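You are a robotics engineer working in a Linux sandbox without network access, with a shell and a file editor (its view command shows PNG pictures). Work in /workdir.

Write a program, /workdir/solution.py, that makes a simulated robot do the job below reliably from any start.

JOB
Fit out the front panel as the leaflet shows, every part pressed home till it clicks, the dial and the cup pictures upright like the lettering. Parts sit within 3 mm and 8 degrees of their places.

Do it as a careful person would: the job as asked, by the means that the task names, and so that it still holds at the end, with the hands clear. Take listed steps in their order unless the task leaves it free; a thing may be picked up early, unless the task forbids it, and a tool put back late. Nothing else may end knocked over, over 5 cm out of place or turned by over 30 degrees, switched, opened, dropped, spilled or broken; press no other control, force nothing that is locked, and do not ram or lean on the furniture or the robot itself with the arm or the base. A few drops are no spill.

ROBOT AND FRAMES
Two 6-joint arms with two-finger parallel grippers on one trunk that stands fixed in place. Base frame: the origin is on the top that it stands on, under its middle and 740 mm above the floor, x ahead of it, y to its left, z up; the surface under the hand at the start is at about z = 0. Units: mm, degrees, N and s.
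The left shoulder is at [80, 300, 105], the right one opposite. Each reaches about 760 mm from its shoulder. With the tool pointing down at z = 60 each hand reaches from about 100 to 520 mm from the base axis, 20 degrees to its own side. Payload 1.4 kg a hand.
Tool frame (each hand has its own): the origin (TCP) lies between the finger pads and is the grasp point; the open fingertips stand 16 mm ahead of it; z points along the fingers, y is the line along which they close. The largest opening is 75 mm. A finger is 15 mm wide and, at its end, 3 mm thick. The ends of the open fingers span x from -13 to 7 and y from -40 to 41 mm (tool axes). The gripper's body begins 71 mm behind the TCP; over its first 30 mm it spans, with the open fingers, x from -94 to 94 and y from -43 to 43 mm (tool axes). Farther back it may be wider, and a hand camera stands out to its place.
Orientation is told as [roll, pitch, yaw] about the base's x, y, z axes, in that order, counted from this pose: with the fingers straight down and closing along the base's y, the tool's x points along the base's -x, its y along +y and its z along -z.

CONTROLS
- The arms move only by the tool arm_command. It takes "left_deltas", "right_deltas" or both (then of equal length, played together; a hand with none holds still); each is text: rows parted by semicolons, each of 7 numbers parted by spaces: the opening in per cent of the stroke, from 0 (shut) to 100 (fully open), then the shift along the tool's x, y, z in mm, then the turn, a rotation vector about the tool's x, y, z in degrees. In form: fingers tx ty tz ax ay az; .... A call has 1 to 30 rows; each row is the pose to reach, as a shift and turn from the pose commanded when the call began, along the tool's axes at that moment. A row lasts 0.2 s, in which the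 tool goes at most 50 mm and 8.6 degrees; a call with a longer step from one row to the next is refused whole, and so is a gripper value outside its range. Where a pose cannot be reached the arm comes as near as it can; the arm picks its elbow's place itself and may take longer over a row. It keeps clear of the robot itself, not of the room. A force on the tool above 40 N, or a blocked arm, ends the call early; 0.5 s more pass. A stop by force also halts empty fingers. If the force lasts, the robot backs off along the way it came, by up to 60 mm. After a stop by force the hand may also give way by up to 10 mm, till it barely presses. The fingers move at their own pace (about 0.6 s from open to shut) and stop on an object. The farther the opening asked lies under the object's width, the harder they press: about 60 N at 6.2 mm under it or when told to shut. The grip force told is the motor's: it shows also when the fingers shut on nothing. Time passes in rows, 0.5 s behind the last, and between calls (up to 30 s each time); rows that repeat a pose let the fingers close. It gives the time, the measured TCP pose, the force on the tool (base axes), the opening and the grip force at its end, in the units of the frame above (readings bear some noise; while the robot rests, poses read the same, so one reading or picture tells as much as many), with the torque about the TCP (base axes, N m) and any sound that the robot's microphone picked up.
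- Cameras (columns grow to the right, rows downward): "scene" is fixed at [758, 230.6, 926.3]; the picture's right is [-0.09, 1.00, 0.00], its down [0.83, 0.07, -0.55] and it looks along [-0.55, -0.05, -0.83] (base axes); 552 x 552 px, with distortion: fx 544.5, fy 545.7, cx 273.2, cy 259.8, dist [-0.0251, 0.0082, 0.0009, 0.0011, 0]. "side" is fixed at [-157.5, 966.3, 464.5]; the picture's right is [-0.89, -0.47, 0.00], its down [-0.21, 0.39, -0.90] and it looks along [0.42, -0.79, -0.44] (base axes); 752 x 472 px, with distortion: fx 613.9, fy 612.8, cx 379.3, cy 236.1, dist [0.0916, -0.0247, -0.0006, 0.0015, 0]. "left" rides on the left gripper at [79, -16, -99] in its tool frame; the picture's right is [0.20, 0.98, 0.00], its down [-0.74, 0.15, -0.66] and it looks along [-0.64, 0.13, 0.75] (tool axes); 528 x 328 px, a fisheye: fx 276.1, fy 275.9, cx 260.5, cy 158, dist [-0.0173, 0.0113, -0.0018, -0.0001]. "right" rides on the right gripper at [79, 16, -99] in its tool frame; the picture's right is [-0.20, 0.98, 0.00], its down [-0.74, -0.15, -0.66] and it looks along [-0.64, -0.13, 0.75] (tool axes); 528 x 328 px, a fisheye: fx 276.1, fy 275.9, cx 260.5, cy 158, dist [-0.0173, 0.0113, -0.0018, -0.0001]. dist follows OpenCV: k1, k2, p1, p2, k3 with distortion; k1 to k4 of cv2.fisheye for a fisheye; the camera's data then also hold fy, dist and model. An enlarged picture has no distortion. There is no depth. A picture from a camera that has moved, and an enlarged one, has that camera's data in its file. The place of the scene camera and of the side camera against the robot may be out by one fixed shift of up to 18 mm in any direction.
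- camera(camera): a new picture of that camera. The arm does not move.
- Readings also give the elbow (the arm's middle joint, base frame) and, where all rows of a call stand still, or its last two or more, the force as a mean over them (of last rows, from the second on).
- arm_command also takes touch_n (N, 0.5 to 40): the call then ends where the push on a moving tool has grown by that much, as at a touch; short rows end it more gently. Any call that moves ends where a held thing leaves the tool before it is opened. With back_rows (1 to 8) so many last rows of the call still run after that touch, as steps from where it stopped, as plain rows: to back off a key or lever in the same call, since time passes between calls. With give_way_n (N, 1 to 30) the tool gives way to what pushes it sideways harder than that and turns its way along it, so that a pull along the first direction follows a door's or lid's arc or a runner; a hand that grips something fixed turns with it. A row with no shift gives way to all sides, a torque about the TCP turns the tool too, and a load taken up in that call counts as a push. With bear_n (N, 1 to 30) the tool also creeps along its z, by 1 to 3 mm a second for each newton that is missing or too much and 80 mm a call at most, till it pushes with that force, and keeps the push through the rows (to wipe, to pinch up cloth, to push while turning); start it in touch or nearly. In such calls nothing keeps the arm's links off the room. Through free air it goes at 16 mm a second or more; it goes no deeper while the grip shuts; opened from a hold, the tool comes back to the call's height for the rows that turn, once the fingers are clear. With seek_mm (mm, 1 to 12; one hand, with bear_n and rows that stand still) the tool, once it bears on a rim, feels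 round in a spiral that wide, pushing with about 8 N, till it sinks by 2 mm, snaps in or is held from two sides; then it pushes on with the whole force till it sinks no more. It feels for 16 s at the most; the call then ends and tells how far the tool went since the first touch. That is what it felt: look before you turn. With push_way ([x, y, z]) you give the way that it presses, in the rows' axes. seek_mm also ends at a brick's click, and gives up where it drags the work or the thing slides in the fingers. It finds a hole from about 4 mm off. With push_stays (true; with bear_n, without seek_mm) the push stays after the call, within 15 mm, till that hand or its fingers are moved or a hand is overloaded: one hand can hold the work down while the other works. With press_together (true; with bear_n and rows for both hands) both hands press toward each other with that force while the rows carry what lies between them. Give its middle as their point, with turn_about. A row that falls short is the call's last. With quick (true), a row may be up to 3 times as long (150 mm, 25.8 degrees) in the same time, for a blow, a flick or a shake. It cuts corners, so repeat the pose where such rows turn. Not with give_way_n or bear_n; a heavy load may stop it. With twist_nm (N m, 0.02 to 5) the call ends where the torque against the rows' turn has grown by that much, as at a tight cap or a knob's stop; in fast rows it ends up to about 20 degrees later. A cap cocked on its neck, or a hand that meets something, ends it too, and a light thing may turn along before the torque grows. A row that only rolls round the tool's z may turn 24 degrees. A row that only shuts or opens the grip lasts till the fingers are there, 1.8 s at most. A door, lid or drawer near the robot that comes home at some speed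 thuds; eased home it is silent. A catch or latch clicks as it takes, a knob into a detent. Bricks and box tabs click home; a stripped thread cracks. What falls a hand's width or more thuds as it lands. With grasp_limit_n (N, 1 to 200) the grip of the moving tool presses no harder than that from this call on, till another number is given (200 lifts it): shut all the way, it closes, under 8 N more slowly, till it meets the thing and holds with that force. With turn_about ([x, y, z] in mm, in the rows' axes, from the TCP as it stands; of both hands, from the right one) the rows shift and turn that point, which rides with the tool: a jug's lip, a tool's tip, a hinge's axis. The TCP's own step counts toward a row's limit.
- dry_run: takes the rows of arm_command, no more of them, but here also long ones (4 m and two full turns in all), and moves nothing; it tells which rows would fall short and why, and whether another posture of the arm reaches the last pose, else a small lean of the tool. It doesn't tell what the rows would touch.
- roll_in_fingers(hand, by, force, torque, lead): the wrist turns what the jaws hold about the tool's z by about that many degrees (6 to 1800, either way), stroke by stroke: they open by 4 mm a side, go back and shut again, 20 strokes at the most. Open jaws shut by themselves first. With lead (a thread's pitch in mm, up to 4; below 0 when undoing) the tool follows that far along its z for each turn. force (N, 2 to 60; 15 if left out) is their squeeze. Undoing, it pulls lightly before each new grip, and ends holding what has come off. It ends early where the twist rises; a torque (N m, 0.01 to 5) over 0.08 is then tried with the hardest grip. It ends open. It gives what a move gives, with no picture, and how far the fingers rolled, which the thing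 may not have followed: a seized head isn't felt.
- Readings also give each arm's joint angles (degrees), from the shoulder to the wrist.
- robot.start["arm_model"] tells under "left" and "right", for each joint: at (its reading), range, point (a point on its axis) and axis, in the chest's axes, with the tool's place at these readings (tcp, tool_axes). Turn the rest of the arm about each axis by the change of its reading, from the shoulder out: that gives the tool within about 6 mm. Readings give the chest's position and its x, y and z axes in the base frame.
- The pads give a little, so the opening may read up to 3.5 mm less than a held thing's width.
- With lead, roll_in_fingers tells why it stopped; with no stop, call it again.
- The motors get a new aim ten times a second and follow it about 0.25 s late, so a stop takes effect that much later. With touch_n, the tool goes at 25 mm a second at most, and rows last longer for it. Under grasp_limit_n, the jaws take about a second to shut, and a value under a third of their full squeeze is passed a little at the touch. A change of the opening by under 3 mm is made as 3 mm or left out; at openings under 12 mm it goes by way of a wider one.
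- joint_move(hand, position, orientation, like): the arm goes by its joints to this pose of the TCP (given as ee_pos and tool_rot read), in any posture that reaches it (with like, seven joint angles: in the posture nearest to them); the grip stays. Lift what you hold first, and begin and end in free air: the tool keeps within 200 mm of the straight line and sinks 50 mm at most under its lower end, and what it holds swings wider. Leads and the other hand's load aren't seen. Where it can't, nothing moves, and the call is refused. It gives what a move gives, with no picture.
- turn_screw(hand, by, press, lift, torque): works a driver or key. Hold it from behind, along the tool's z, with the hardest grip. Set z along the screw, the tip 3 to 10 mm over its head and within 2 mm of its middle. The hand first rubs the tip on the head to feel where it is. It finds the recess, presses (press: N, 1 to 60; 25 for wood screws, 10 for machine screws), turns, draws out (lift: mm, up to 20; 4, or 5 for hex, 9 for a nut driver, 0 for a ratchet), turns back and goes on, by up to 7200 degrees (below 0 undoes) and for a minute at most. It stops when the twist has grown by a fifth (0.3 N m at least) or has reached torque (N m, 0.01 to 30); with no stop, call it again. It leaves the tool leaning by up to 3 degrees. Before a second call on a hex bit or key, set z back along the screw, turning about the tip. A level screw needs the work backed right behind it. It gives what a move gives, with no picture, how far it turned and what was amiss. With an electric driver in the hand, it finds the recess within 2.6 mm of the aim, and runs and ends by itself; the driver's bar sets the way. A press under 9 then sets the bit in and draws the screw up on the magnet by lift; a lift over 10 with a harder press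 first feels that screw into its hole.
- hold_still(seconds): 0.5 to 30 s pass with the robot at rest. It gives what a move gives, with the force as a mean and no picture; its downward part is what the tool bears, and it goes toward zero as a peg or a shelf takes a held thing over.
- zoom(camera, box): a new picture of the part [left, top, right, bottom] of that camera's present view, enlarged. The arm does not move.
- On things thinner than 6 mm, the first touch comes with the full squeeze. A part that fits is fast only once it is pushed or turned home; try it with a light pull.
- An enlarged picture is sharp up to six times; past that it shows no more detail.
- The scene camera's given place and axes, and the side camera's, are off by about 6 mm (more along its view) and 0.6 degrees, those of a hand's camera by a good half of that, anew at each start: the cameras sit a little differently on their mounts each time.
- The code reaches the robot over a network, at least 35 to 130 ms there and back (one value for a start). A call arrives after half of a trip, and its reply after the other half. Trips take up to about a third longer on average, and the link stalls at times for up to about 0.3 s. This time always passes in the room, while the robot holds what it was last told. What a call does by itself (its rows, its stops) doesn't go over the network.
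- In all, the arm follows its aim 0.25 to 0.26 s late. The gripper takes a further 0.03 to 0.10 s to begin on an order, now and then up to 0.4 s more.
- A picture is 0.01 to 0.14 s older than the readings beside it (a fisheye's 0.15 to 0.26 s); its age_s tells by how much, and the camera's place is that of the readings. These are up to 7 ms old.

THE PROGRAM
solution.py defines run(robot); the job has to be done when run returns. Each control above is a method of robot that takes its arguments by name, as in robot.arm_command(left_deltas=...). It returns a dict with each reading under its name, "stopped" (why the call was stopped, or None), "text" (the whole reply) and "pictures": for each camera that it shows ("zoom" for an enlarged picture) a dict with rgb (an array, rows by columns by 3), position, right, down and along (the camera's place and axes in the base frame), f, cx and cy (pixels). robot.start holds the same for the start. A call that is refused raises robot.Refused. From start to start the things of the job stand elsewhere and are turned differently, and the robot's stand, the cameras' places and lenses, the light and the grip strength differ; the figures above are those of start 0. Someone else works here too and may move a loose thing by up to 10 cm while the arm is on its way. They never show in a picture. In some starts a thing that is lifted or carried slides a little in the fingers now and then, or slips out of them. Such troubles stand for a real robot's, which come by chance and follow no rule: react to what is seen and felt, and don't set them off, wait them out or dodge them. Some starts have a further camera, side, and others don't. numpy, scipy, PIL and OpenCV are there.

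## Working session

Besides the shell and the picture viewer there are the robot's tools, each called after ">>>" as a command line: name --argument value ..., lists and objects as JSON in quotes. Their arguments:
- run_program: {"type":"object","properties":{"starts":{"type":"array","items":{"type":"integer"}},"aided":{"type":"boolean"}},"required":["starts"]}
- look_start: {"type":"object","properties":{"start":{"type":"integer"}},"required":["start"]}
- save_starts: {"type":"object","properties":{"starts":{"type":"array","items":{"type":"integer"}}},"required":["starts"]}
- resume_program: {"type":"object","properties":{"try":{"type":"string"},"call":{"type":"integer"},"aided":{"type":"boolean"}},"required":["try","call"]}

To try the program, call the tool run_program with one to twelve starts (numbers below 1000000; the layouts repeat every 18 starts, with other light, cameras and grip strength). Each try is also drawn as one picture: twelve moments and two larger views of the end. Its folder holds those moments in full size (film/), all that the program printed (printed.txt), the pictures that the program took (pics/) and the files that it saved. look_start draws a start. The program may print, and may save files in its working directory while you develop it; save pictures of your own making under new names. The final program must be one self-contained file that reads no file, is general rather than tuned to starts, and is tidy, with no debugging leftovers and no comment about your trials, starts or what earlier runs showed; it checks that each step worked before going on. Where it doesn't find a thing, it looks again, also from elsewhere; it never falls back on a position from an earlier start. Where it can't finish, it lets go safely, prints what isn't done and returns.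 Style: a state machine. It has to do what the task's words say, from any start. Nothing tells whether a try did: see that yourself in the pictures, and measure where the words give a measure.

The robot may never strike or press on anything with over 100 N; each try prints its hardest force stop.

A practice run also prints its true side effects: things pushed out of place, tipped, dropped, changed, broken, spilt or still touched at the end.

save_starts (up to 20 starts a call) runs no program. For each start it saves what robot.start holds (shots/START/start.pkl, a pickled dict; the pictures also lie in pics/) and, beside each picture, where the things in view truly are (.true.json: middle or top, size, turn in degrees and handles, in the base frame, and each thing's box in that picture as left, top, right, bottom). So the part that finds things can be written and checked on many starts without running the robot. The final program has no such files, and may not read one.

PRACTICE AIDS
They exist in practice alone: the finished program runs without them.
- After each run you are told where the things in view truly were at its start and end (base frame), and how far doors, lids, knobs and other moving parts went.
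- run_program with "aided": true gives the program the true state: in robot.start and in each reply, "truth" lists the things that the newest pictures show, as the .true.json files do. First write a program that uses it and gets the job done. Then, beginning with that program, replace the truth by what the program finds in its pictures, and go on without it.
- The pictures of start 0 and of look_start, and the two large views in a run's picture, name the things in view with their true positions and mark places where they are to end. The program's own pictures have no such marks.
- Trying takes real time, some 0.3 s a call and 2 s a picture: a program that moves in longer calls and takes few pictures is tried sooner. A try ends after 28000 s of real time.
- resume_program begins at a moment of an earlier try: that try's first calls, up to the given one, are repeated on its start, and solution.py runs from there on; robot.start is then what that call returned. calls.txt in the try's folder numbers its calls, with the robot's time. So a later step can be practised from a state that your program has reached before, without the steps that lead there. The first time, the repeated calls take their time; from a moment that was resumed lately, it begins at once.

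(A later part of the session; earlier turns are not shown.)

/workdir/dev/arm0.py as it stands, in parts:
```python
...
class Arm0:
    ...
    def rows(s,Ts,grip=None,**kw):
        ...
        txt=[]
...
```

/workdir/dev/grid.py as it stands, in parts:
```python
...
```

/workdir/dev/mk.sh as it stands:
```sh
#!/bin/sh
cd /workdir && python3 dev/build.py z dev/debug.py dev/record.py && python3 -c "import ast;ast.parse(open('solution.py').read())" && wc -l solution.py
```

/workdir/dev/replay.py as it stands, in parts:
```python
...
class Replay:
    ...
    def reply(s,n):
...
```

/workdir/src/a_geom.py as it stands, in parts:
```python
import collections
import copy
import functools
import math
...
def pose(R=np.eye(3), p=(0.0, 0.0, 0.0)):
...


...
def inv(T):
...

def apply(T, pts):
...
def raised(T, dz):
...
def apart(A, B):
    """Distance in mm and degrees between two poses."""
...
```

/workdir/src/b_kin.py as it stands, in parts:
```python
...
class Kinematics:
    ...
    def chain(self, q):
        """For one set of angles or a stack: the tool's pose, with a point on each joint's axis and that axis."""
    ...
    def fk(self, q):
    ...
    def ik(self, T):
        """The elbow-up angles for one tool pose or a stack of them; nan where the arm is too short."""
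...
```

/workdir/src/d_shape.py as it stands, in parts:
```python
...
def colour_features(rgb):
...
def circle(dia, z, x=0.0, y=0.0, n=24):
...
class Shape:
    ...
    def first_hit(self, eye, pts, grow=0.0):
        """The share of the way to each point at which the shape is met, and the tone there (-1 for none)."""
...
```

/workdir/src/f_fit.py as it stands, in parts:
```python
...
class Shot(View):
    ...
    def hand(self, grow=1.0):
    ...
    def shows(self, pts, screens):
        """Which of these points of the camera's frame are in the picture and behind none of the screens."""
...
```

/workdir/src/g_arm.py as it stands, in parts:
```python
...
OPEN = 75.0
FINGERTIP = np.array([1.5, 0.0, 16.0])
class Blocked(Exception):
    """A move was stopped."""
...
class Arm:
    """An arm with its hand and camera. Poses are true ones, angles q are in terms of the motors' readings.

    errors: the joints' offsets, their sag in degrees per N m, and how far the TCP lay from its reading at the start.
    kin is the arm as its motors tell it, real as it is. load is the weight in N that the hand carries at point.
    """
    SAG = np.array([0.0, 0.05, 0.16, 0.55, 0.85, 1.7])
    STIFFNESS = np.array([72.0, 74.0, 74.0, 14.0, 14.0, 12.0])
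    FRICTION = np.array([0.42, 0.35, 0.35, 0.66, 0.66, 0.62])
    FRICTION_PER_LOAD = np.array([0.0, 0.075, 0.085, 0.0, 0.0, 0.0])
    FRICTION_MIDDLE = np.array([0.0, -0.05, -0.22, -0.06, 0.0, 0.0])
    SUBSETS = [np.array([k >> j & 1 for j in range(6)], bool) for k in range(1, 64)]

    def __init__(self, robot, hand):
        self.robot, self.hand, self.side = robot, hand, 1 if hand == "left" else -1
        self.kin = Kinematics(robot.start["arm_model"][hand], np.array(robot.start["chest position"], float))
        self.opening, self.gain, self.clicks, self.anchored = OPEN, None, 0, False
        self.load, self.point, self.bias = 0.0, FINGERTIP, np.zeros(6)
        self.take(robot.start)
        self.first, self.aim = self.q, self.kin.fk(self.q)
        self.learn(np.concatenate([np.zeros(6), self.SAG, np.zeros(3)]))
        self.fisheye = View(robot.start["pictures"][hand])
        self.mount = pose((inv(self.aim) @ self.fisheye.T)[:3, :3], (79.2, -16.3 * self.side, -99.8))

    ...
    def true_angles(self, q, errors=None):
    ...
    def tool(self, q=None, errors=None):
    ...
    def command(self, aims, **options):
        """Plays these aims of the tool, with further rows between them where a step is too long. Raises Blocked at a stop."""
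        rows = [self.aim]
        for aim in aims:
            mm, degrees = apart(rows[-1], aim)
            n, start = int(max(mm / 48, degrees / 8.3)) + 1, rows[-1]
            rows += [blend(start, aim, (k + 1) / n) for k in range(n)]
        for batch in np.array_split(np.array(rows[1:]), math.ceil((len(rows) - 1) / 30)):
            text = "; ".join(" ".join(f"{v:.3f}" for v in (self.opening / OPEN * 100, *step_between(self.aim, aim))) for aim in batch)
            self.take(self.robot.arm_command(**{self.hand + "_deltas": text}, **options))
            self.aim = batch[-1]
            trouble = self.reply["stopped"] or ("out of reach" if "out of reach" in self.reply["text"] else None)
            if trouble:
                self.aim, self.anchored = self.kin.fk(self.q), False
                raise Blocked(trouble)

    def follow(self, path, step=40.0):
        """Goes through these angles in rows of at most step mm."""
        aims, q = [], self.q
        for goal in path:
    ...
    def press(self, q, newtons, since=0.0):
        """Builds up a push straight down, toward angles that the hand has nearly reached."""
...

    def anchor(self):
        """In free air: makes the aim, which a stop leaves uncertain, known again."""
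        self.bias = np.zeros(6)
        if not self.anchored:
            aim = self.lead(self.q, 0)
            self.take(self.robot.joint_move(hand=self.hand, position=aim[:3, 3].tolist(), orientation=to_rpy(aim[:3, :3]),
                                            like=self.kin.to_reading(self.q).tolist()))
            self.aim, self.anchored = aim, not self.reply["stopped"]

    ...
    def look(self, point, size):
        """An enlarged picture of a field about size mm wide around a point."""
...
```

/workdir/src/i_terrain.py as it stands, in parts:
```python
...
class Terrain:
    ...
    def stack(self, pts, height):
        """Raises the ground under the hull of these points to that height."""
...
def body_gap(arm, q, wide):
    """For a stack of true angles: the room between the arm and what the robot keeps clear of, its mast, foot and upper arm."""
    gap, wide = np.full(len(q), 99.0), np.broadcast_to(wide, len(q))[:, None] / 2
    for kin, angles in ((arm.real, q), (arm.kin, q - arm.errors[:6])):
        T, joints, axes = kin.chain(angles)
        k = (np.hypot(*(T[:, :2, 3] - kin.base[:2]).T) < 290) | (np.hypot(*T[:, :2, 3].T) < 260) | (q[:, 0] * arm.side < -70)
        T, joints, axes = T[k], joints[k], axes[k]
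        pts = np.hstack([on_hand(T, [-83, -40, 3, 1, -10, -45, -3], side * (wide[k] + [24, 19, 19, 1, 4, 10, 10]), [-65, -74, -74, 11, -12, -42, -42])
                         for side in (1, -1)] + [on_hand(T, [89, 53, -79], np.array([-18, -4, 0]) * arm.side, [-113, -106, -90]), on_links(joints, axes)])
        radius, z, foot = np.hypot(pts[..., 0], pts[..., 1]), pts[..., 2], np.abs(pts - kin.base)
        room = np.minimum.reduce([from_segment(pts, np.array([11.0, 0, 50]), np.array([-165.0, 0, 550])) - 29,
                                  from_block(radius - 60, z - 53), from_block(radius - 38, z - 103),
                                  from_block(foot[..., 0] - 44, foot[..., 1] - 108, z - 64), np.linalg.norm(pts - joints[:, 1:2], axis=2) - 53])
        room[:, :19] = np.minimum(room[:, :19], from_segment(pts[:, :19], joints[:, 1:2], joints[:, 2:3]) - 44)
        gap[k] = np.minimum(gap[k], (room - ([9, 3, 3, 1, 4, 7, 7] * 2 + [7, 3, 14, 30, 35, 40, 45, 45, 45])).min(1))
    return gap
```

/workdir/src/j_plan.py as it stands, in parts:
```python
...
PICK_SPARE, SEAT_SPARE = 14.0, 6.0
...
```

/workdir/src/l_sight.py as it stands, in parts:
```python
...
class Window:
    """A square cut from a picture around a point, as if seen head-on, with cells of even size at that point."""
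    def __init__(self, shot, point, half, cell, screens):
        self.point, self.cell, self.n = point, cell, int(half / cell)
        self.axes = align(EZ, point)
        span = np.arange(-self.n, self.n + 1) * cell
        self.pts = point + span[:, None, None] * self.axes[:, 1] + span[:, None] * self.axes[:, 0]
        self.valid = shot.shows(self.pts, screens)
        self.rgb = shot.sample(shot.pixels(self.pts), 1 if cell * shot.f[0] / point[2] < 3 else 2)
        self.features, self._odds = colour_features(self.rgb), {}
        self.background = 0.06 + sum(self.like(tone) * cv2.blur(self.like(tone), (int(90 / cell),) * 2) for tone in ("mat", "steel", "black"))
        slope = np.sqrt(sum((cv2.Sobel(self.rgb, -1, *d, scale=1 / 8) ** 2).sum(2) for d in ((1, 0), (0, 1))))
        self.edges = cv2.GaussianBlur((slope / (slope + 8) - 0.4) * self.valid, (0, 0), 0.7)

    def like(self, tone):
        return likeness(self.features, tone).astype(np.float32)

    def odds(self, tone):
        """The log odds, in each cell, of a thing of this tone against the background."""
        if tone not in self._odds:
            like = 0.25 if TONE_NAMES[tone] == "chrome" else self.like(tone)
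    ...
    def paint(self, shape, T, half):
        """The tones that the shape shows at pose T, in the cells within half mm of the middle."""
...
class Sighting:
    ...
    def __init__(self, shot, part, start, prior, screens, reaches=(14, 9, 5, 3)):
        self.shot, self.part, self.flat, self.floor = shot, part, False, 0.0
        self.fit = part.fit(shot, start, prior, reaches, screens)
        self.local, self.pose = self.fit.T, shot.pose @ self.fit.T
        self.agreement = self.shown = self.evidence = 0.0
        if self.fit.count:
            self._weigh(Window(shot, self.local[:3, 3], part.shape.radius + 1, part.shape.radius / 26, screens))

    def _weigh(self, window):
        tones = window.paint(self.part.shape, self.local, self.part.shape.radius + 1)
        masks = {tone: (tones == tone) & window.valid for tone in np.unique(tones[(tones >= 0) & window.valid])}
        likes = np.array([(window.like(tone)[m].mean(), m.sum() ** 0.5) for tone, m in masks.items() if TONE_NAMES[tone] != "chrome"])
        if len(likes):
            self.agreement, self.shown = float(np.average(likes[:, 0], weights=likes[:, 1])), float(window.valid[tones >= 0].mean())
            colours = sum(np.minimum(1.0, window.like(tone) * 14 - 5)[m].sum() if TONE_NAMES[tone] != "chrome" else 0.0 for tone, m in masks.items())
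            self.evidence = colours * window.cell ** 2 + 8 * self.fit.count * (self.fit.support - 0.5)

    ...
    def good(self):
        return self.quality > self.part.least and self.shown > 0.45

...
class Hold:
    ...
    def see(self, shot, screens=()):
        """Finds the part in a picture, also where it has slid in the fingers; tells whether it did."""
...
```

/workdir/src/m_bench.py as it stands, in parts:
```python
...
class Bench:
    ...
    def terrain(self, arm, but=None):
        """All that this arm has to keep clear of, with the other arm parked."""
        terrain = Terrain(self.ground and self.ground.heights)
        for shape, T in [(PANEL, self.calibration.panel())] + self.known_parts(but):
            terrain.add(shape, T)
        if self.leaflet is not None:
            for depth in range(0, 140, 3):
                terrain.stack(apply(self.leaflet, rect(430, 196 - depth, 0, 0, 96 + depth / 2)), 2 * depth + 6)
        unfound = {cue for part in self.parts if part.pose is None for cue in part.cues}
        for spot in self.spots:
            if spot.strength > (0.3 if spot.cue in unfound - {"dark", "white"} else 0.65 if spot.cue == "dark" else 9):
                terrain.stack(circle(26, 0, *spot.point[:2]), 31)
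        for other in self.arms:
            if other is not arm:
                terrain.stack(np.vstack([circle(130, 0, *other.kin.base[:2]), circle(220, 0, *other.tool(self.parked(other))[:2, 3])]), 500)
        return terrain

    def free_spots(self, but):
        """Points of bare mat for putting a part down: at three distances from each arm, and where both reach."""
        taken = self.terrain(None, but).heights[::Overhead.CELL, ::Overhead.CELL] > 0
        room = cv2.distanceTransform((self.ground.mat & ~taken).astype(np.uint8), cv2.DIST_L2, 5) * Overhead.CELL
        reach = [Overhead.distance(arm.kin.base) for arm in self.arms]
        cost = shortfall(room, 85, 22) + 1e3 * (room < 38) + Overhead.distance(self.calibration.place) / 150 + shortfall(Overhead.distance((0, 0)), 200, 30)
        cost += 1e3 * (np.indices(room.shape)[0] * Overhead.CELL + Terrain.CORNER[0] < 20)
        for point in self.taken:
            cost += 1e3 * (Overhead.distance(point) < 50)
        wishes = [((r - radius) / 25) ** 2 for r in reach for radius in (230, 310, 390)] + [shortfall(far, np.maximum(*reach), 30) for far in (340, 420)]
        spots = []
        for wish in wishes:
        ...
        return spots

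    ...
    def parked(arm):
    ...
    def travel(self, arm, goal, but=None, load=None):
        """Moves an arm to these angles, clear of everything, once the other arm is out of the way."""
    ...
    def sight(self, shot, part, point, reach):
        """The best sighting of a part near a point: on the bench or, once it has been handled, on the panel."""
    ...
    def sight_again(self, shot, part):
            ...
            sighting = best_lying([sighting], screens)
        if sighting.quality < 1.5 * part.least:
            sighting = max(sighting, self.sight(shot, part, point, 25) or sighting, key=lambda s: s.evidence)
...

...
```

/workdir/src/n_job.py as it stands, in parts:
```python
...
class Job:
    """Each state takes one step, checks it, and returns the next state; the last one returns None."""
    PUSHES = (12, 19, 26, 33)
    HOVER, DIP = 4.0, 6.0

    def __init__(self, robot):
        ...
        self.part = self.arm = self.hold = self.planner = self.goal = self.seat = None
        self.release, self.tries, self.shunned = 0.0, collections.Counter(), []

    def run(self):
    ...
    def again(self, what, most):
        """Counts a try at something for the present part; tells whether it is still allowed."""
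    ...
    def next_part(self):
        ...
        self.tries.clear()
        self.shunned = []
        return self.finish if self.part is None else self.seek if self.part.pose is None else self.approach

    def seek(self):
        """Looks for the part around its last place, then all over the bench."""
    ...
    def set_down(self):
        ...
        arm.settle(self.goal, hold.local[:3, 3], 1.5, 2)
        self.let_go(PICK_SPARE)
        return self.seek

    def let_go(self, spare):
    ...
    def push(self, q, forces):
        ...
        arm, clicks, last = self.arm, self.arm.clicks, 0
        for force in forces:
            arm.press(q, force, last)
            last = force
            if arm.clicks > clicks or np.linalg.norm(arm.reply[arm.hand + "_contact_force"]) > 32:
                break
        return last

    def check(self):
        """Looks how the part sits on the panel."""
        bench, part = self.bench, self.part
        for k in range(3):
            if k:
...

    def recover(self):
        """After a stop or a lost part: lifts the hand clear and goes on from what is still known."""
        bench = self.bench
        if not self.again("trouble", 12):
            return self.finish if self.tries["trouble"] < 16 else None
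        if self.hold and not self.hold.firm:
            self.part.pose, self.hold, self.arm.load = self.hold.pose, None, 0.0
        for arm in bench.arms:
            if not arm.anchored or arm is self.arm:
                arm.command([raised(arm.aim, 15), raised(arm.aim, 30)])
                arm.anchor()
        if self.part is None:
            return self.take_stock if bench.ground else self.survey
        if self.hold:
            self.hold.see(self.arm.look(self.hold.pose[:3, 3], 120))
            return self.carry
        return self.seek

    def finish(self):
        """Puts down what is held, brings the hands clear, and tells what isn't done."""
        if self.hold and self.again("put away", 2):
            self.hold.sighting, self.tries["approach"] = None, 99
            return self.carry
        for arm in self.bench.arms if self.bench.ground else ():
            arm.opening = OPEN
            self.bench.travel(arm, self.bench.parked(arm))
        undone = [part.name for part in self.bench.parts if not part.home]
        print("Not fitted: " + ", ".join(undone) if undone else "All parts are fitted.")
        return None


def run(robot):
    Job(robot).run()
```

```bash
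cd /workdir && cat src/e_models.py src/k_survey.py
```

```text
# --------------------------------------------------------------------------- the parts, the panel and the hand
def cup(x, half, foot, top):
    """The outlines of a cup picture: its body without the handle, and its saucer."""
    return [[(x - foot, -3.9), (x + foot, -3.9), (x + half, top), (x - half, top)],
            [(x - half, -5.9), (x + half, -5.9), (x + half, -4.8), (x - half, -4.8)]]


CAP_PICTURES = {
    "white": ("ink", cup(-0.45, 4.6, 2.7, 1.4)),
    "yellow": ("ink", cup(-0.45, 4.6, 2.7, 5.4)),
    "green": ("white", cup(-4.75, 2.95, 1.75, 1.4) + cup(3.85, 2.95, 1.75, 1.4)),
    "blue": ("white", cup(-4.75, 2.95, 1.75, 5.4) + cup(3.85, 2.95, 1.75, 5.4)),
    "red": ("white", [[(-3.8, -3.8), (3.8, -3.8), (3.8, 3.8), (-3.8, 3.8)]]),
}


def cap_shape(colour):
    ink, outlines = CAP_PICTURES[colour]
    rings = [bevelled(20.1, 18.1, -8.5, 0.01), bevelled(21.8, 19.8, -7.6, 0.85), bevelled(21.8, 19.8, 7.6, 0.85), bevelled(20.1, 18.1, 8.5, 0.01)]
    return Shape([Solid(colour, rings)], [Mark(ink, flat(o, 8.5)) for o in outlines])


def gauge_shape():
    def needle(*points):
        return Mark("red", flat(points, 15.9) @ rot((0, 0, 225)).T, closed=False)
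    return Shape([Solid("black", lathe([(42.8, -17.5), (45.8, -16), (45.8, 4.6)], 16)),
                  Solid("chrome", lathe([(54, 4.6), (54, 15.3), (51.7, 16.9)], 32), opaque=False),
                  Solid("chrome", lathe([(54, 4.6), (54, 13.6)], 16), outlined=False)],
                 [Mark("white", circle(47.2, 14.6, n=32)), needle((3, -0.7), (16, -0.35)), needle((16, 0.35), (3, 0.7)),
                  needle((-3, 0.9), (-6.2, 0.9), (-6.2, -0.9), (-3, -0.9))])


DIAL_Z, DIAL_CELL, DIAL_SPAN = 14.6, 0.4, np.arange(-60, 61) * 0.4


def dial_ink():
    """What is printed on the gauge's dial, from 0 to 1, on the cells of DIAL_SPAN; rows run along y."""
    ink = np.zeros((484, 484), np.uint8)

    def stroke(bearing, near_end, far_end, mm):
        way = np.array([math.cos(math.radians(bearing)), -math.sin(math.radians(bearing))])
        cv2.line(ink, *(tuple(int(v) for v in 242 + 10 * r * way) for r in (near_end, far_end)), 255, int(mm * 10))
    for k in range(21):
        stroke(225 - 13.5 * k, 19.5 if k % 5 else 17.2, 21.6, 0.4)
    for ends in ((0, 0, 4.7), (-5, 0, 1.6), (0, 7, 1.2), (7, 17, 0.6)):
        stroke(225, *ends)
    for text, x, y, width in (("0", -8.8, -8.5, 3.8), ("4", -11.4, 4.7, 4), ("8", -0.1, 12.3, 3.8), ("12", 11.2, 4.7, 7.6), ("16", 8.6, -8.4, 7.6), ("bar", 0, -13.3, 11)):
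        glyphs = cv2.putText(np.zeros((90, 200), np.uint8), text, (10, 70), cv2.FONT_HERSHEY_SIMPLEX, 2.2, 255, 5)
        left, top, w, h = cv2.boundingRect(glyphs)
        patch = ink[int(215 - 10 * y):, int(242 + 10 * x - 5 * width):][:54, :int(10 * width)]
        np.maximum(patch, cv2.resize(glyphs[top:top + h, left:left + w], patch.shape[::-1]), out=patch)
    return cv2.resize(ink[::-1].astype(np.float32) / 255, (121, 121), interpolation=cv2.INTER_AREA)


DIAL_INK = dial_ink()


def lens_shape(tone):
    return Shape([Solid("black", lathe([(9, -17), (11.5, -15.5), (11.5, 3)], 16)),
                  Solid("chrome", lathe([(18, 3), (18, 4.8)], 16), outlined=False),
                  Solid(tone, lathe([(16.5, 4.8), (16.5, 14.2), (11.9, 16.3), (5, 17)], 16))])


def rocker_shape():
    def paddle(side):
        foot = rect(21, 14, 7.5, 0, 7 * side)
        return Solid("red", [foot, np.array([[x, y, 14 + 2.5 * abs(y) / 14] for x, y, _ in foot])])
    flange = [bevelled(24.3, 32.2, 3.5, 0.01), bevelled(26.8, 34.7, 4.75, 1.25), bevelled(26.8, 34.7, 6.25, 1.25), bevelled(24.3, 32.2, 7.5, 0.01)]
    return Shape([Solid("black", [rect(18.8, 26.8, -16.4), rect(21.2, 29.2, -15.2), rect(21.2, 29.2, 3.5)]),
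                  Solid("black", flange), paddle(1), paddle(-1)])


def knob_shape():
    return Shape([Solid("brown", lathe([(42.1, -14), (42.3, 8.5), (33.2, 13)], 32))], [Mark("brown", circle(21.7, 14)[::-1])])


@functools.lru_cache(None)
def finger_shape(opening):
    """Both fingers and the plate that carries them, in the tool's frame."""
    def ring(side, z):
        front, rear = np.interp(z, [-62, 10.3, 16], [9.4, 8.2, 7.1]), np.interp(z, [-62, -50.4, 5.3, 16], [-70, -61, -15, -4])
        inner, outer = np.interp(z, [-50.4, -12, 16], [2.7, 0.7, -0.2]), np.interp(z, [-50.4, -12, 16], [21.9, 6.3, 2.0])
        return rect(front - rear, outer - inner, z, (front + rear) / 2, side * (opening + inner + outer) / 2)
    solids = [Solid("dark", [rect(100, 130, z, -44) for z in (-100, -62)], outlined=False)]
    for side in (-1, 1):
        solids += [Solid("dark", [ring(side, z) for z in (-62, -50.4)], outlined=False),
                   Solid("dark", [ring(side, z) for z in (-50.4, -12)]), Solid("dark", [ring(side, z) for z in (-12, 5.3, 10.3, 16)])]
    return Shape(solids)


PANEL_TOP, BOARD_TOP = 34.0, 8.0
SOCKET_X = [-67.0, -36.0, -5.0, 26.0, 57.0]


def panel_shape():
    """The bare panel: the origin is the middle of its top, x runs along the lettering."""
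    solids = [Solid("steel", [rect(439.8, 109.1, z) for z in (-PANEL_TOP, 0)], outlined=False),
              Solid("black", [rect(164, 35.7, z, -5) for z in (0, 6.7)], opaque=False)]
    solids += [Solid("black", [rect(8, 21, z, -82.5 + 31 * k) for z in (0, 6.7)], outlined=False) for k in range(6)]
    marks = [Mark("steel", rect(439.8, 109.1, 0)), Mark("steel", circle(49.1, 0, -125)[::-1], near_side=True),
             Mark("steel", rect(24.1, 32.45, 0, 141.8)[::-1], near_side=True)]
    marks += [Mark("gold", circle(6.1, 0.1, x, n=12)) for x in SOCKET_X]
    for side in (-1, 1):
        marks.append(Mark("steel", circle(14.8, 0, 100, 22 * side, 16)[::-1], near_side=True))
        solids += [Solid("gold", [circle(22.5, z, 190 * side, n=6) for z in (0, 5.3)]),
                   Solid("steel", [circle(7, z, 190 * side, n=8) for z in (5.3, 20)], outlined=False),
                   Solid("black", [rect(164, 7.35, z, -5, 14.2 * side) for z in (0, 6.7)], outlined=False)]
    return Shape(solids, marks)


PANEL = panel_shape()


def stand_shape(bases):
    """The mast at the origin and the feet of the arms."""
    solids = [Solid("dark", lathe([(108, 0), (108, 45), (76, 110)], 12)), Solid("dark", [circle(60, 50, 8, n=12), circle(60, 900, -290, n=12)])]
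    for x, y, _ in bases:
        solids += [Solid("dark", [rect(80, 210, z, x, y) for z in (0, 10)]), Solid("dark", [circle(110, z, x, y, 12) for z in (0, 190)])]
    return Shape(solids)


def leaflet_shape():
    """The leaflet on its stand: the origin is the middle of its foot, y points to the back."""
    return Shape([Solid("white", [rect(424, 196, 0, 0, 97), rect(424, 8, 268, 0, 138)])])


LEAFLET = leaflet_shape()
# --------------------------------------------------------------------------- the bench from above
class Overhead:
    """How well each tone shows at height z, on cells of the bench, as a mean over pictures; steep views count most."""
    CELL = 2
    SIZE = (Terrain.SIZE[0] // CELL, Terrain.SIZE[1] // CELL)

    def __init__(self, shots, z, tones, hidden=()):
        self.weight, self.maps = np.zeros(self.SIZE, np.float32), {t: np.zeros(self.SIZE, np.float32) for t in tones}
        cells = np.array([[0, self.CELL, Terrain.CORNER[0]], [self.CELL, 0, Terrain.CORNER[1]], [0, 0, z], [0, 0, 1.0]])
        for shot in shots:
            back = inv(shot.pose)
            rays = shot.coarse_rays()
            steep = np.maximum(0, -(rays @ back[:3, 2]) / np.linalg.norm(rays, axis=2))
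            clear = ~shot.covered([shot.hand(2)] + [(shape, back @ T, 3) for shape, T in hidden]) & (steep > 0.3)
            weight = cv2.resize((clear * steep ** 5 * (250 / shot.pose[2, 3]) ** 2).astype(np.float32), (shot.w, shot.h), interpolation=cv2.INTER_NEAREST)
            weight = cv2.erode(weight, np.ones((3, 3)), borderValue=0)
            H = np.array([[shot.f[0], 0, shot.c[0]], [0, shot.f[1], shot.c[1]], [0, 0, 1]]) @ back[:3] @ cells
            weight, rgb = (cv2.warpPerspective(x, H, self.SIZE[::-1], flags=cv2.INTER_LINEAR | cv2.WARP_INVERSE_MAP) for x in (weight, shot.blurred(1)))
            weight *= H[2, 0] * np.arange(self.SIZE[1]) + (H[2, 1] * np.arange(self.SIZE[0]) + H[2, 2])[:, None] > 0
            seen = weight > 0
            features = colour_features(rgb[seen])
            self.weight += weight
            for tone in tones:
                self.maps[tone][seen] += weight[seen] * likeness(features, tone)
        self.seen = self.weight > 0
        for tone in tones:
            self.maps[tone] /= np.maximum(self.weight, 1e-9)

    def __getitem__(self, tone):
        return self.maps[tone]

    @classmethod
    def place(cls, i, j):
        return Terrain.CORNER + np.array([i, j], float) * cls.CELL

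    @classmethod
    def distance(cls, point):
        i, j = np.indices(cls.SIZE) * cls.CELL
        return np.hypot(i + Terrain.CORNER[0] - point[0], j + Terrain.CORNER[1] - point[1])

    def signed(self, tone):
        """Up to 1 where the tone shows, down to -1 where something else does, 0 where nothing is seen."""
        return np.clip(self.maps[tone] * 3 - 1, -1, 1) * self.seen

    def best_places(self, patches, yaws):
        """For each yaw the best score, x and y of a pattern. Each patch is a map, the weight of its mean, and a rectangle."""
        span = np.arange(-70, 71) * 2.0 * self.CELL
        maps = {id(m): cv2.resize(m.astype(np.float32), None, fx=0.5, fy=0.5, interpolation=cv2.INTER_AREA) for m, *_ in patches}
        found = []
        for yaw in yaws:
            c, s = math.cos(math.radians(yaw)), math.sin(math.radians(yaw))
            x, y = span[:, None] * c + span * s, span * c - span[:, None] * s
            kernels = dict.fromkeys(maps, 0.0)
            for m, weight, (x0, x1, y0, y1) in patches:
                inside = np.clip(np.minimum(np.minimum(x - x0, x1 - x), np.minimum(y - y0, y1 - y)) / (2 * self.CELL) + 0.5, 0, 1)
                kernels[id(m)] += weight * inside / inside.sum()
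            score = sum(cv2.filter2D(maps[k], -1, kernels[k].astype(np.float32), borderType=cv2.BORDER_CONSTANT) for k in maps)
            i, j = np.unravel_index(score.argmax(), score.shape)
            found.append((float(score[i, j]), *self.place(2 * i + 0.5, 2 * j + 0.5), yaw))
        return sorted(found, reverse=True)


def guess_panel(shots, hidden):
    """Score, x, y and yaw of the likeliest place of the panel: a steel plate with a black bezel and a round hole."""
    top = Overhead(shots, PANEL_TOP + 3, ["mat", "black", "steel"], hidden)
    mat, black, steel = top.signed("mat"), top["black"], top.signed("steel")
    return top.best_places([(black, 2.0, (-87, 77, -18, 18)), (black, -1.0, (-87, 77, 26, 50)), (black, -1.0, (-87, 77, -50, -26)),
                            (steel, 0.4, (-215, 215, 28, 52)), (steel, 0.4, (-215, 215, -52, -28)),
                            (steel, -0.3, (-143, -107, -18, 18)), (steel, 0.2, (107, 128, -12, 12)), (steel, 0.1, (-172, -153, -18, 18)),
                            (mat, 0.15, (-220, 220, 60, 80)), (mat, 0.15, (-220, 220, -80, -60)),
                            (mat, 0.1, (226, 246, -55, 55)), (mat, 0.1, (-246, -226, -55, 55))], range(0, 360, 4))[0]


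def guess_leaflet(shots, hidden, panel):
    """The pose of the leaflet, whose foot runs about along the panel; None where it isn't in sight."""
    ground = Overhead(shots, 0, ["mat", "white"], hidden)
    mat, paper = ground.signed("mat"), ground.signed("white")
    back = panel[:2, 1] * np.sign(panel[:2, 1] @ panel[:2, 3])
    score, x, y, yaw = ground.best_places(
        [(paper, 1.0, (-205, 205, 4, 40)), (paper, 1.0, (-205, 205, 40, 160)), (np.maximum(mat, 0), -8.0, (-205, 205, 4, 160)),
         (mat, 0.7, (-210, 210, -10, 0)), (mat, 0.15, (214, 238, -8, 12)), (mat, 0.15, (-238, -214, -8, 12))],
        math.degrees(math.atan2(-back[0], back[1])) + np.arange(-39, 40, 1.5))[0]
    return pose(rot((0, 0, yaw)), (x, y, 0)) if score > 1.2 else None


def opened(mask, mm):
    """What remains of a mask of cells when all that is narrower than mm is taken off."""
    core = cv2.distanceTransform(mask.astype(np.uint8), cv2.DIST_L2, 5) * Overhead.CELL > mm / 2
    return mask & (cv2.distanceTransform((~core).astype(np.uint8), cv2.DIST_L2, 5) * Overhead.CELL <= mm / 2 + 4)


def smooth(cells, mm):
    return cv2.GaussianBlur(cells.astype(np.float32), (0, 0), mm / Overhead.CELL)


class Ground:
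    """The bench without the known things: bare mat, flat white boards, and clutter.

    Clutter may be the taller the wider it is, except near the arms' bases, where the hands have passed over it.
    """

    def __init__(self, shots, hidden, bases):
        low, high = Overhead(shots, 0, ["mat", "white"], hidden), Overhead(shots, BOARD_TOP, ["white"], hidden)
        near = tuple(ndimage.distance_transform_edt(~low.seen, return_distances=False, return_indices=True))
        self.mat = low["mat"][near] > 0.35
        white = (np.minimum(low["white"], np.where(high.seen, high["white"], 1))[near] > 0.4) & ~self.mat
        self.board = white & ~opened(white, 150)
        self.clutter = opened(low.seen & ~self.mat & ~self.board, 56)
        depth = cv2.distanceTransform((self.clutter | ~low.seen & self.clutter[near]).astype(np.uint8), cv2.DIST_L2, 5) * Overhead.CELL
        tallest = np.clip(2 * (np.min([Overhead.distance(base) for base in bases], 0) - 360), 62, 400)
        heights = np.where(depth > 0, np.clip(2 * depth, 62, tallest), BOARD_TOP * opened(self.board, 14)).astype(np.float32)
        self.heights = cv2.resize(heights, Terrain.SIZE[::-1], interpolation=cv2.INTER_NEAREST)
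        self.mat &= low.seen


class Spot:
    """A patch of colour that may be a part."""

    def __init__(self, cue, point, strength):
        self.cue, self.point, self.strength = cue, point, strength


def find_spots(shots, hidden, ground, centre):
    """Small patches of the parts' colours, of white on the mat, and of dark on the boards.

    Those count for less that lie far from the centre or have anything but mat and board around them.
    """
    colours = ["yellow", "green", "blue", "red", "orange", "brown", "black"]
    low, high = Overhead(shots, 14, colours + ["white", "mat"], hidden), Overhead(shots, 26, ["white", "dark"], hidden)
    wide_white = cv2.dilate(opened(smooth(low["white"], 4) > 0.5, 64).astype(np.uint8), np.ones((7, 7)))
    cues = {tone: (low[tone] * (0.4 if tone == "black" else 1.0), 14) for tone in colours}
    cues["white"] = (low["white"] * (1 - wide_white), 14)
    cues["dark"] = (high["dark"] * np.clip(smooth(high["white"], 9) * 4 - 1.2, 0, 1) * 2, 26)
    odd = smooth(low.seen & ~ground.mat & ~ground.board, 30)
    fitting = np.clip((680 - Overhead.distance(centre)) / 250, 0, 1) * np.clip(1.6 - 3 * odd, 0, 1) * ~ground.clutter
    spots = []
    for cue, (cells, z) in cues.items():
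        strength = (smooth(cells, 5) - 2.0 * smooth(cells, 35)) * fitting
        for i, j in zip(*np.nonzero((strength > 0.06) & (strength == cv2.dilate(strength, np.ones((15, 15)))))):
            spots.append(Spot(cue, np.append(Overhead.place(i, j), z), float(strength[i, j])))
    return sorted(spots, key=lambda s: -s.strength)
```

```bash
cd /workdir && dev/lg 016_start0 '.' 215 330 | head -70; ls runs/016_start0 | head -5
```

```text
216 again [252.4 596.5 8.9] moved [-0.8 0.6 -0. 0.4 0.3 0.1] v47
216 pick left tilt 0.55 y 0.01 [254.1 597.6 25.9] open 34.00
216 == grasp red cap left t 371.90
217 settle [0.9 1. -0.8 0.2 -0. -0.1]
220 settle [0.2 0. 0.9 0.3 0.1 -0.1]
223 hold True s0.90 a0.80 q0.55 sh0.9 w 19.00 off [0.6 0.1 -0.1 -0.2 0.2 0.3] at [2.4 0.1 16. ] v48
223 == carry red cap left t 382.50
223 plan seat tilt 0.23 [230. 138.5 58.8] rel 0.00
224 == align red cap left t 387.90
225 measure p0.94/196 s0.97 a0.94 q0.70 sh0.9 foot [-2. -1.2 24.6] rot [-1. 1. 0.7] at [2.6 0. 15.8] cal [-0. 0.1 0.3] v49
227 settle [0. -0.2 0.6 -0.2 -0.4 0.2]
228 measure p0.94/191 s0.97 a0.94 q0.70 sh0.9 foot [0.5 0.8 9.7] rot [0.3 -0.7 -0.4] at [2.5 0. 15.9] cal [-0.2 -0. 0.5] v50
228 == insert red cap left t 391.60
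228 height 9.74
229 height 1.55
229 height 1.55
231 press 12 F [-0.2 0.5 16.1] enc [-0.5 -0.3 -0.2] clicks 4 w 19.00
232 ## heard: snap
232 press 19 F [0. -1.6 23.8] enc [-1.2 -1.5 -2.3] clicks 5 w 19.00 heard: snap
237 == check red cap left t 406.10
238 measure p0.95/215 cal [-0.3 0.9 0.3] v51
238 seated s0.98 a0.93 q0.73 sh0.9 [0.2 0.4 1.3 0.5] [-0.1 0.2 0.4] clicked True v52
238 == next_part red cap left t 406.10
238 == approach gauge left t 406.10
238 pick left tilt 32.29 y 0.01 [475.9 -77.5 45.7] open 68.00
240 sight gauge [478.8 -80.5 22.8] s0.72 a0.92 q0.61 sh1.0 [477.3 -81.6 21.3] up [-0. 0. 1.] flat True v53
240 again [477.3 -81.6 21.3] moved [-1.4 -1.1 -1.5 -0.7 0.4 -0.5] v54
240 pick left tilt 32.47 y -0.01 [473.9 -79. 44.2] open 68.00
240 == grasp gauge left t 409.90
242 settle [-1. 0.2 1.2 0. -0.5 -0.3]
246 settle [-0.2 0.1 0.4 0. -0.3 0.2]
249 hold False None w 51.20 off [0. 0. 0. 0. 0. 0.] at [8.6 0. 21.2] v55
249 == carry gauge left t 426.70
249 plan stop tilt 31.72 [322.7 -43.3 40. ] rel 0.00
250 == set_down gauge left t 447.30
251 hold False None w 51.20 off [0. 0. 0. 0. 0. 0.] at [8.6 0. 21.2] v56
251 bare True
255 settle [0.1 0.9 -3.2 0.3 -0.7 0.1]
259 == seek gauge left t 466.90
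261 sight gauge [319.9 -46.9 20.7] s0.90 a0.86 q0.71 sh1.0 [321.6 -45.2 17.6] up [-0. 0. 1.] flat True v57
261 == approach gauge left t 469.40
261 pick left tilt 0.90 y -0.00 [320.2 -46.1 41.1] open 68.00
263 sight gauge [321.6 -45.2 17.6] s0.90 a0.83 q0.68 sh1.0 [321.3 -44.8 17.1] up [-0. 0. 1.] flat True v58
263 again [321.3 -44.8 17.1] moved [-0.3 0.4 -0.5 0.1 0.1 0. ] v59
263 pick left tilt 1.01 y -0.01 [320. -45.7 40.6] open 68.00
263 == grasp gauge left t 473.10
264 settle [-0.1 0.2 -1.7 0.2 -0.1 -0. ]
265 settle [0.3 -0.7 -0.7 -0.3 -0.1 0. ]
268 hold True s0.87 a0.85 q0.68 sh1.0 w 52.70 off [-0.1 0.1 0.1 -0.1 -0.4 0.2] at [1.8 0.1 24.2] v60
268 == carry gauge left t 481.80
268 plan seat tilt 0.41 [263.2 321.6 53.6] rel 0.00
270 == align gauge left t 491.20
271 measure p0.94/169 s0.87 a0.91 q0.73 sh1.0 foot [-2.6 1.9 47.8] rot [0.4 0.4 -0.6] at [1.8 0. 24.2] cal [-0.3 -0.2 -0.1] v61
276 settle [0.4 0.3 -0.2 0.4 -1.5 -0.7]
277 measure p0.95/186 s0.87 a0.93 q0.74 sh1.0 foot [0. 1.3 26.3] rot [-0.2 -0.3 0.9] at [1.9 0. 24.1] cal [-0.7 0.1 -0.2] v62
281 settle [0.3 0.6 -0.4 0.5 -1.7 -0.1]
282 measure p0.94/185 s0.87 a0.93 q0.74 sh1.0 foot [-0.5 1.2 26.2] rot [-0.3 -0.3 0.2] at [1.9 0. 24.2] cal [-1.1 -0.3 -0.1] v63
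282 == insert gauge left t 509.60
282 height 26.22
283 height 18.91
283 height 18.91
285 press 12 F [0.1 0.7 13.2] enc [-1. -0.2 -1.3] clicks 5 w 52.70
286 ## heard: snap
286 press 19 F [0.3 0.8 19.7] enc [-1.3 -0.3 -2.8] clicks 6 w 52.70 heard: snap
291 == check gauge left t 525.10
292 measure p0.95/182 cal [-1. 0.9 -0.2] v64
292 seated s0.90 a0.98 q0.80 sh0.3 [0.1 -1. 0.8 0.2] [-0.1 0.1 -1. ] clicked True v65
294 measure p0.89/187 cal [-1.3 1.3 -0.3] v66
294 seated s0.92 a0.99 q0.83 sh0.3 [0.6 -0.3 0.9 0.4] [-0.2 -0.5 -0.3] clicked True v67
296 measure p0.93/171 cal [-0.4 0.5 -0.4] v68
calls.txt
debug.txt
film
film.png
log.pkl
```

```bash
cd /workdir && python3 dev/grid.py 3 480 runs/016_start0/v054.jpg runs/016_start0/v055.jpg runs/016_start0/v056.jpg runs/016_start0/v060.jpg runs/016_start0/v063.jpg runs/016_start0/v065.jpg; cat dev/replay.py
```

```text
class Diverged(BaseException): pass
class Replay:
    class Refused(Exception): pass
    def __init__(s,d,strict=False):
        d=d if d.startswith('/') else _g.glob('/workdir/runs/'+d)[0]
        x=pickle.load(open(d+'/log.pkl','rb')); s.dir,s.start,s.log,s.n,s.strict,s.stop=d,x['start'],x['log'],0,strict,None
        s.files=sorted((f for f in _g.glob(d+'/pics/*_zoom.png')),key=lambda f:int(f.split('/')[-1].split('_')[0]))
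        s.zoom_index=np.cumsum([n=='zoom' and 'refused' not in r for n,k,r in s.log])-1
    def reply(s,n):
        r=s.log[n][2]
        if s.log[n][0]=='zoom': r={**r,'pictures':{'zoom':{**r['pictures']['zoom'],'rgb':cv2.imread(s.files[s.zoom_index[n]])[:,:,::-1].copy()}}}
        return r
    def __getattr__(s,name):
        def call(**kw):
            if s.n>=len(s.log) or s.n==s.stop or s.log[s.n][0]!=name or (s.strict and s.log[s.n][1]!=kw): raise Diverged(f'call {s.n}: {name}')
            s.n+=1
            if 'refused' in s.log[s.n-1][2]: raise s.Refused(s.log[s.n-1][2]['refused'])
            return s.reply(s.n-1)
        return call
```

View /workdir/pics/g.png

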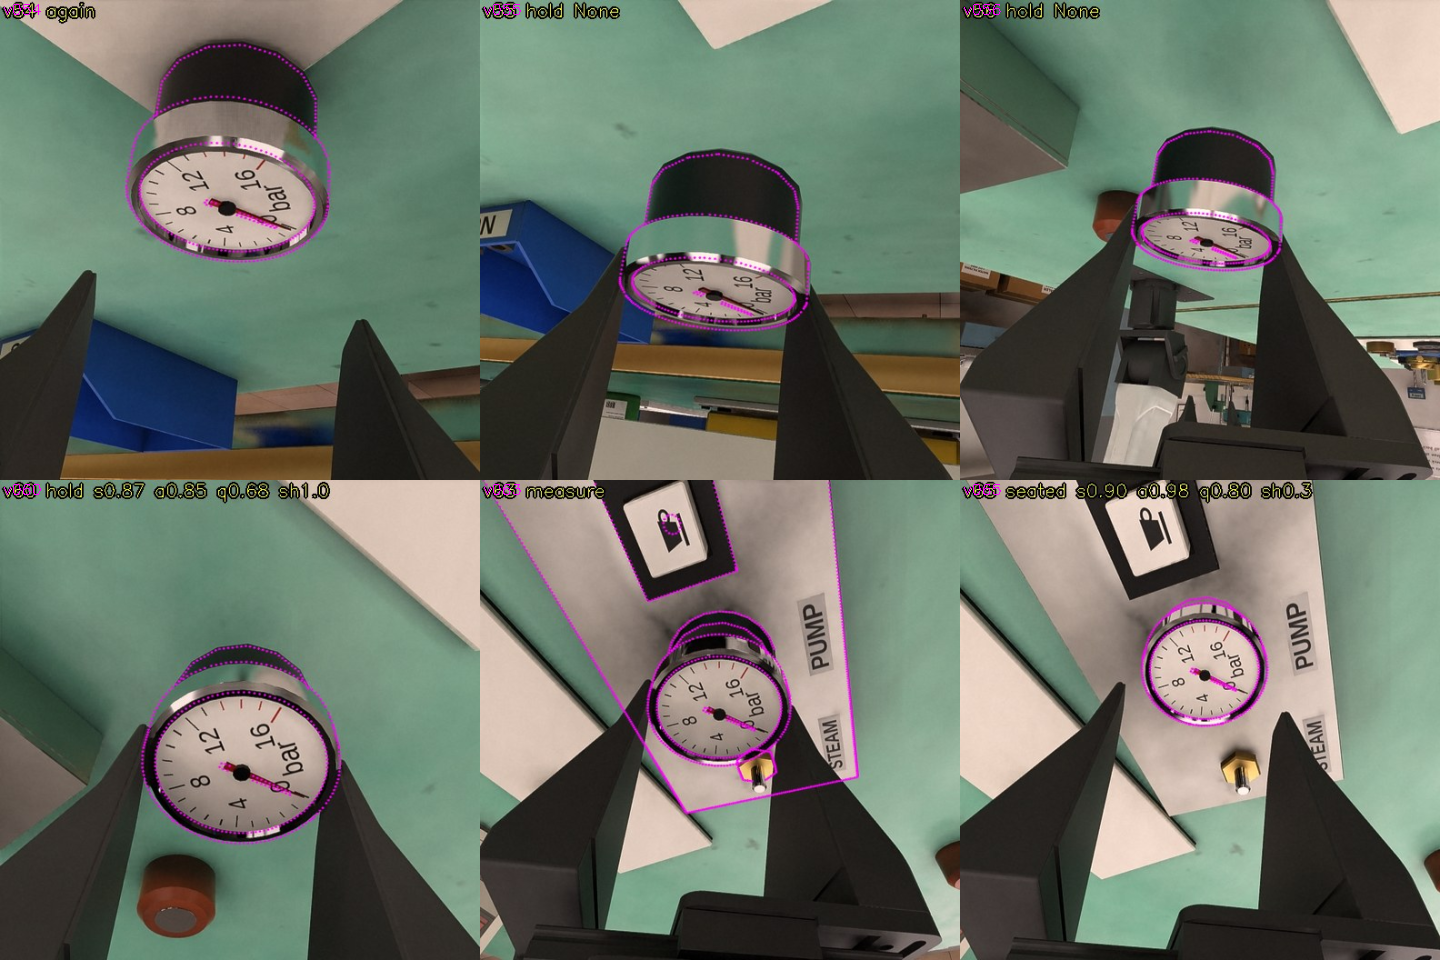

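```bash
cd /workdir && python3 - <<'E'
import re
def sub(f,a,b,n=1):
    s=open(f).read(); assert s.count(a)>=1,(f,a); open(f,'w').write(s.replace(a,b) if n==0 else s.replace(a,b,n))
f='src/l_sight.py'
sub(f,'''        self.features, self._odds = colour_features(self.rgb), {}
        self.background = 0.06 + sum(self.like(tone) * cv2.blur(self.like(tone), (int(90 / cell),) * 2) for tone in ("mat", "steel", "black"))
        slope = np.sqrt(sum((cv2.Sobel(self.rgb, -1, *d, scale=1 / 8) ** 2).sum(2) for d in ((1, 0), (0, 1))))
        self.edges = cv2.GaussianBlur((slope / (slope + 8) - 0.4) * self.valid, (0, 0), 0.7)
''','''        self.features, self._odds = colour_features(self.rgb), {}

    @functools.cached_property
    def background(self):
        return 0.06 + sum(self.like(tone) * cv2.blur(self.like(tone), (int(90 / self.cell),) * 2) for tone in ("mat", "steel", "black"))

    @functools.cached_property
    def edges(self):
        slope = np.sqrt(sum((cv2.Sobel(self.rgb, -1, *d, scale=1 / 8) ** 2).sum(2) for d in ((1, 0), (0, 1))))
        return cv2.GaussianBlur((slope / (slope + 8) - 0.4) * self.valid, (0, 0), 0.7)
''')
sub(f,'''            self._weigh(Window(shot, self.local[:3, 3], part.shape.radius + 1, part.shape.radius / 26, screens))

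    def _weigh(self, window):
        tones = window.paint(self.part.shape, self.local, self.part.shape.radius + 1)
        masks = {tone: (tones == tone) & window.valid for tone in np.unique(tones[(tones >= 0) & window.valid])}
''','''            self._weigh(part.shape, screens)

    def _weigh(self, shape, screens):
        window, back = Window(self.shot, self.local[:3, 3], shape.radius + 1, shape.radius / 26, ()), inv(self.local)
        tones = window.paint(shape, self.local, shape.radius + 1)
        pts, shown = window.pts[tones >= 0], np.zeros(tones.shape, bool)
        shown[tones >= 0] = self.shot.shows(pts * np.minimum(shape.first_hit(back[:3, 3], apply(back, pts))[0], 1.5)[:, None], screens)
        masks = {tone: (tones == tone) & shown for tone in np.unique(tones[shown])}
''')
sub(f,"float(window.valid[tones >= 0].mean())","float(shown[tones >= 0].mean())")
sub(f,"self.shown > 0.45","self.shown > 0.35")
f='src/m_bench.py'
sub(f,"sighting.quality < 1.5 * part.least","sighting.quality < part.least + 0.12")
sub(f,'''                terrain.stack(np.vstack([circle(130, 0, *other.kin.base[:2]), circle(220, 0, *other.tool(self.parked(other))[:2, 3])]), 500)
''','''                hand, joints, _ = other.kin.chain(self.parked(other))
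                terrain.stack(np.vstack([circle(190, 0, *joints[0, :2]), circle(170, 0, *joints[2, :2]), circle(220, 0, *hand[:2, 3])]), 500)
''')
sub(f,"self.calibration.place)\n\n\n    def sight(","self.calibration.place)\n\n    def sight(")
f='src/g_arm.py'
sub(f,'''    kin is the arm as its motors tell it, real as it is. load is the weight in N that the hand carries at point.
''','''    kin is the arm as its motors tell it, real as it is. load is the weight in N that the hand carries at point.
    barred: the angles at which, and on the way to which, it has been stopped. way_back: the last aims before a stop.
''')
sub(f,'''        self.load, self.point, self.bias = 0.0, FINGERTIP, np.zeros(6)
''','''        self.load, self.point, self.bias, self.barred, self.way_back = 0.0, FINGERTIP, np.zeros(6), [], []
''')
sub(f,'''                self.aim, self.anchored = self.kin.fk(self.q), False
                raise Blocked(trouble)
''','''                self.aim, self.anchored = self.kin.fk(self.q), False
                passed = np.argmin([sum(apart(row, self.aim)) for row in rows])
                self.way_back = [] if self.reply["stopped"] else rows[:max(1, passed)][:-3:-1]
                self.barred += [self.q, self.kin.ik(rows[-1])]
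                raise Blocked(trouble)
''')
sub(f,'''    def anchor(self):
''','''    def back_out(self):
        """After a stop: goes back a little the way it came, and up, as far as these moves succeed."""
        if self.way_back:
            with contextlib.suppress(Blocked):
                self.command(self.way_back)
        with contextlib.suppress(Blocked):
            self.command([raised(self.aim, dz) for dz in (15, 30, 30)])
        self.anchor()

    def anchor(self):
''')
sub('src/a_geom.py',"import collections\n","import collections\nimport contextlib\n")
f='src/i_terrain.py'
sub(f,'''what the robot keeps clear of, its mast, foot and upper arm."""''','''the robot's mast, foot and upper arm, or where it was stopped."""''')
sub(f,'''    for kin, angles in ((arm.real, q), (arm.kin, q - arm.errors[:6])):
''','''    for stop in arm.barred:
        gap = np.fmin(gap, 5 * np.abs(q - arm.true_angles(stop)).max(1) - 20)
    for kin, angles in ((arm.real, q), (arm.kin, q - arm.errors[:6])):
''')
f='src/n_job.py'
sub(f,"PUSHES = (12, 19, 26, 33)","PUSHES = (9, 15, 21, 26, 29, 32)")
sub(f,'''        self.release, self.tries, self.shunned = 0.0, collections.Counter(), []
''','''        self.release, self.tries, self.shunned, self.ending = 0.0, collections.Counter(), [], False
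''')
sub(f,'''        self.shunned = []
        return self.finish if''','''        self.shunned = []
        for arm in self.bench.arms:
            arm.barred = []
        return self.finish if''')
sub(f,'''        for force in forces:
            arm.press(q, force, last)
            last = force
            if arm.clicks > clicks or np.linalg.norm(arm.reply[arm.hand + "_contact_force"]) > 32:
                break
        return last
''','''        for force in forces:
            try:
                arm.press(q, force, last)
            except Blocked:
                arm.barred = []
                return 0
            last = force
            if arm.clicks > clicks or np.linalg.norm(arm.reply[arm.hand + "_contact_force"]) > 34.5:
                break
        return last
''')
s=open(f).read()
i=s.index("    def recover(self):"); j=s.index("def run(robot):")
s=s[:i]+'''    def recover(self):
        """After a stop or a lost part: gets the hands into free air and goes on from what is still known."""
        bench, allowed = self.bench, self.again("trouble", 14)
        if self.tries["trouble"] > 20:
            return self.report
        if self.hold and not self.hold.firm:
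            self.part.pose, self.hold, self.arm.load = self.hold.pose, None, 0.0
        for arm in bench.arms:
            if not arm.anchored or arm is self.arm and arm.tool()[2, 3] < 100:
                arm.back_out()
        if self.ending or not allowed:
            return self.finish
        if self.part is None:
            return self.take_stock if bench.ground else self.survey
        if self.hold:
            self.hold.see(self.arm.look(self.hold.pose[:3, 3], 120))
            return self.carry
        return self.seek

    def finish(self):
        """Puts down what is held and brings the hands clear."""
        self.ending = True
        if self.hold and self.again("put away", 3):
            self.hold.sighting = None
            return self.carry
        for arm in self.bench.arms if self.bench.ground and not self.hold else ():
            if np.abs(arm.q - self.bench.parked(arm)).max() > 8:
                arm.opening = OPEN
                self.bench.travel(arm, self.bench.parked(arm))
        return self.report

    def report(self):
        undone = [part.name for part in self.bench.parts if not part.home]
        print("Not fitted: " + ", ".join(undone) if undone else "All parts are fitted.")


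'''+s[j:]
s=s.replace('''        self.let_go(PICK_SPARE)
        return self.seek
''','''        self.let_go(PICK_SPARE)
        return self.finish if self.ending else self.seek
''')
open(f,'w').write(s)
E
cat dev/ev_plan.py; dev/mk.sh
```

```text
exec(open('/workdir/dev/data.py').read())
POSES=pickle.load(open('/workdir/cache/poses.pkl','rb'))
def f(s):
    b,looks,truth=load(s); b.map_ground(); out=[]
    for k,T in POSES[s].items(): b.parts[k].pose=T
    for sp in b.spots: sp.solid=sp.cue=='dark' and sp.strength>.65 and all(np.linalg.norm(p.pose[:2,3]-sp.point[:2])>30 for p in b.parts if p.pose is not None)
    for a in b.arms: a.q=b.parked(a)
    for k,part in enumerate(b.parts):
        if part.pose is None: out.append(f'{k}:none'); continue
        t0=time.time(); txt=f'{k}:'
        v=min(viewpoint(a,b.terrain(a),part.pose[:3,3])[0] for a in b.arms)
        if v>30: txt+=f'[view {v:.0f}]'
        pl=Planner(part,b.seat(part),{a:b.terrain(a,part) for a in b.arms},b.free_spots(part))
        for n in range(5):
            c=pl.pick(part.pose)
            if c is None: txt+='NOPICK'; break
            a,T,w=c; a.opening=a.width=min(75,w+PICK_SPARE); cp=strain(a,pl.terrains[a],T[None],w,PICK_SPARE)[0][0]
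            q=a.angles_for(raised(T,LIFT)); 
            if route(a,b.terrain(a),q) is None: txt+='!route'
            a.q=q; a.width=a.opening=w; G=inv(part.pose)@T; r=pl.carry(a,G,w); txt+=f"{a.hand[0]}{tilt_of(T):.0f}({cp:.0f})"
            if r is None: txt+='NOCARRY'; break
            q=a.angles_for(raised(r[1],part.entry+22 if r[0]=='seat' else LIFT))
            if route(a,b.terrain(a,part),q,inv(G)[:3,3]) is None: txt+='!route'
            a.q=q
            if r[0]=='seat': txt+=f">S{tilt_of(r[1]):.0f}({pl.seat_costs(a,G[None],w)[0].min():.0f})"+(f'rel{r[2]:.0f}' if r[2] else ''); break
            W=r[1]@inv(G); part.pose=pose(part.nearest_rest(W[:3,:3]),W[:3,3]); part.pose[2,3]-=apply(part.pose,part.shape.verts)[:,2].min(); txt+=f'>P{tilt_of(r[1]):.0f} '
        part.home=True; out.append(txt+(f' {time.time()-t0:.0f}s' if time.time()-t0>4 else ''))
    return f'{s} '+' | '.join(out)
for o in pmap(f,[int(x) for x in sys.argv[1:]] or range(18)): print(o)
2490 solution.py
```

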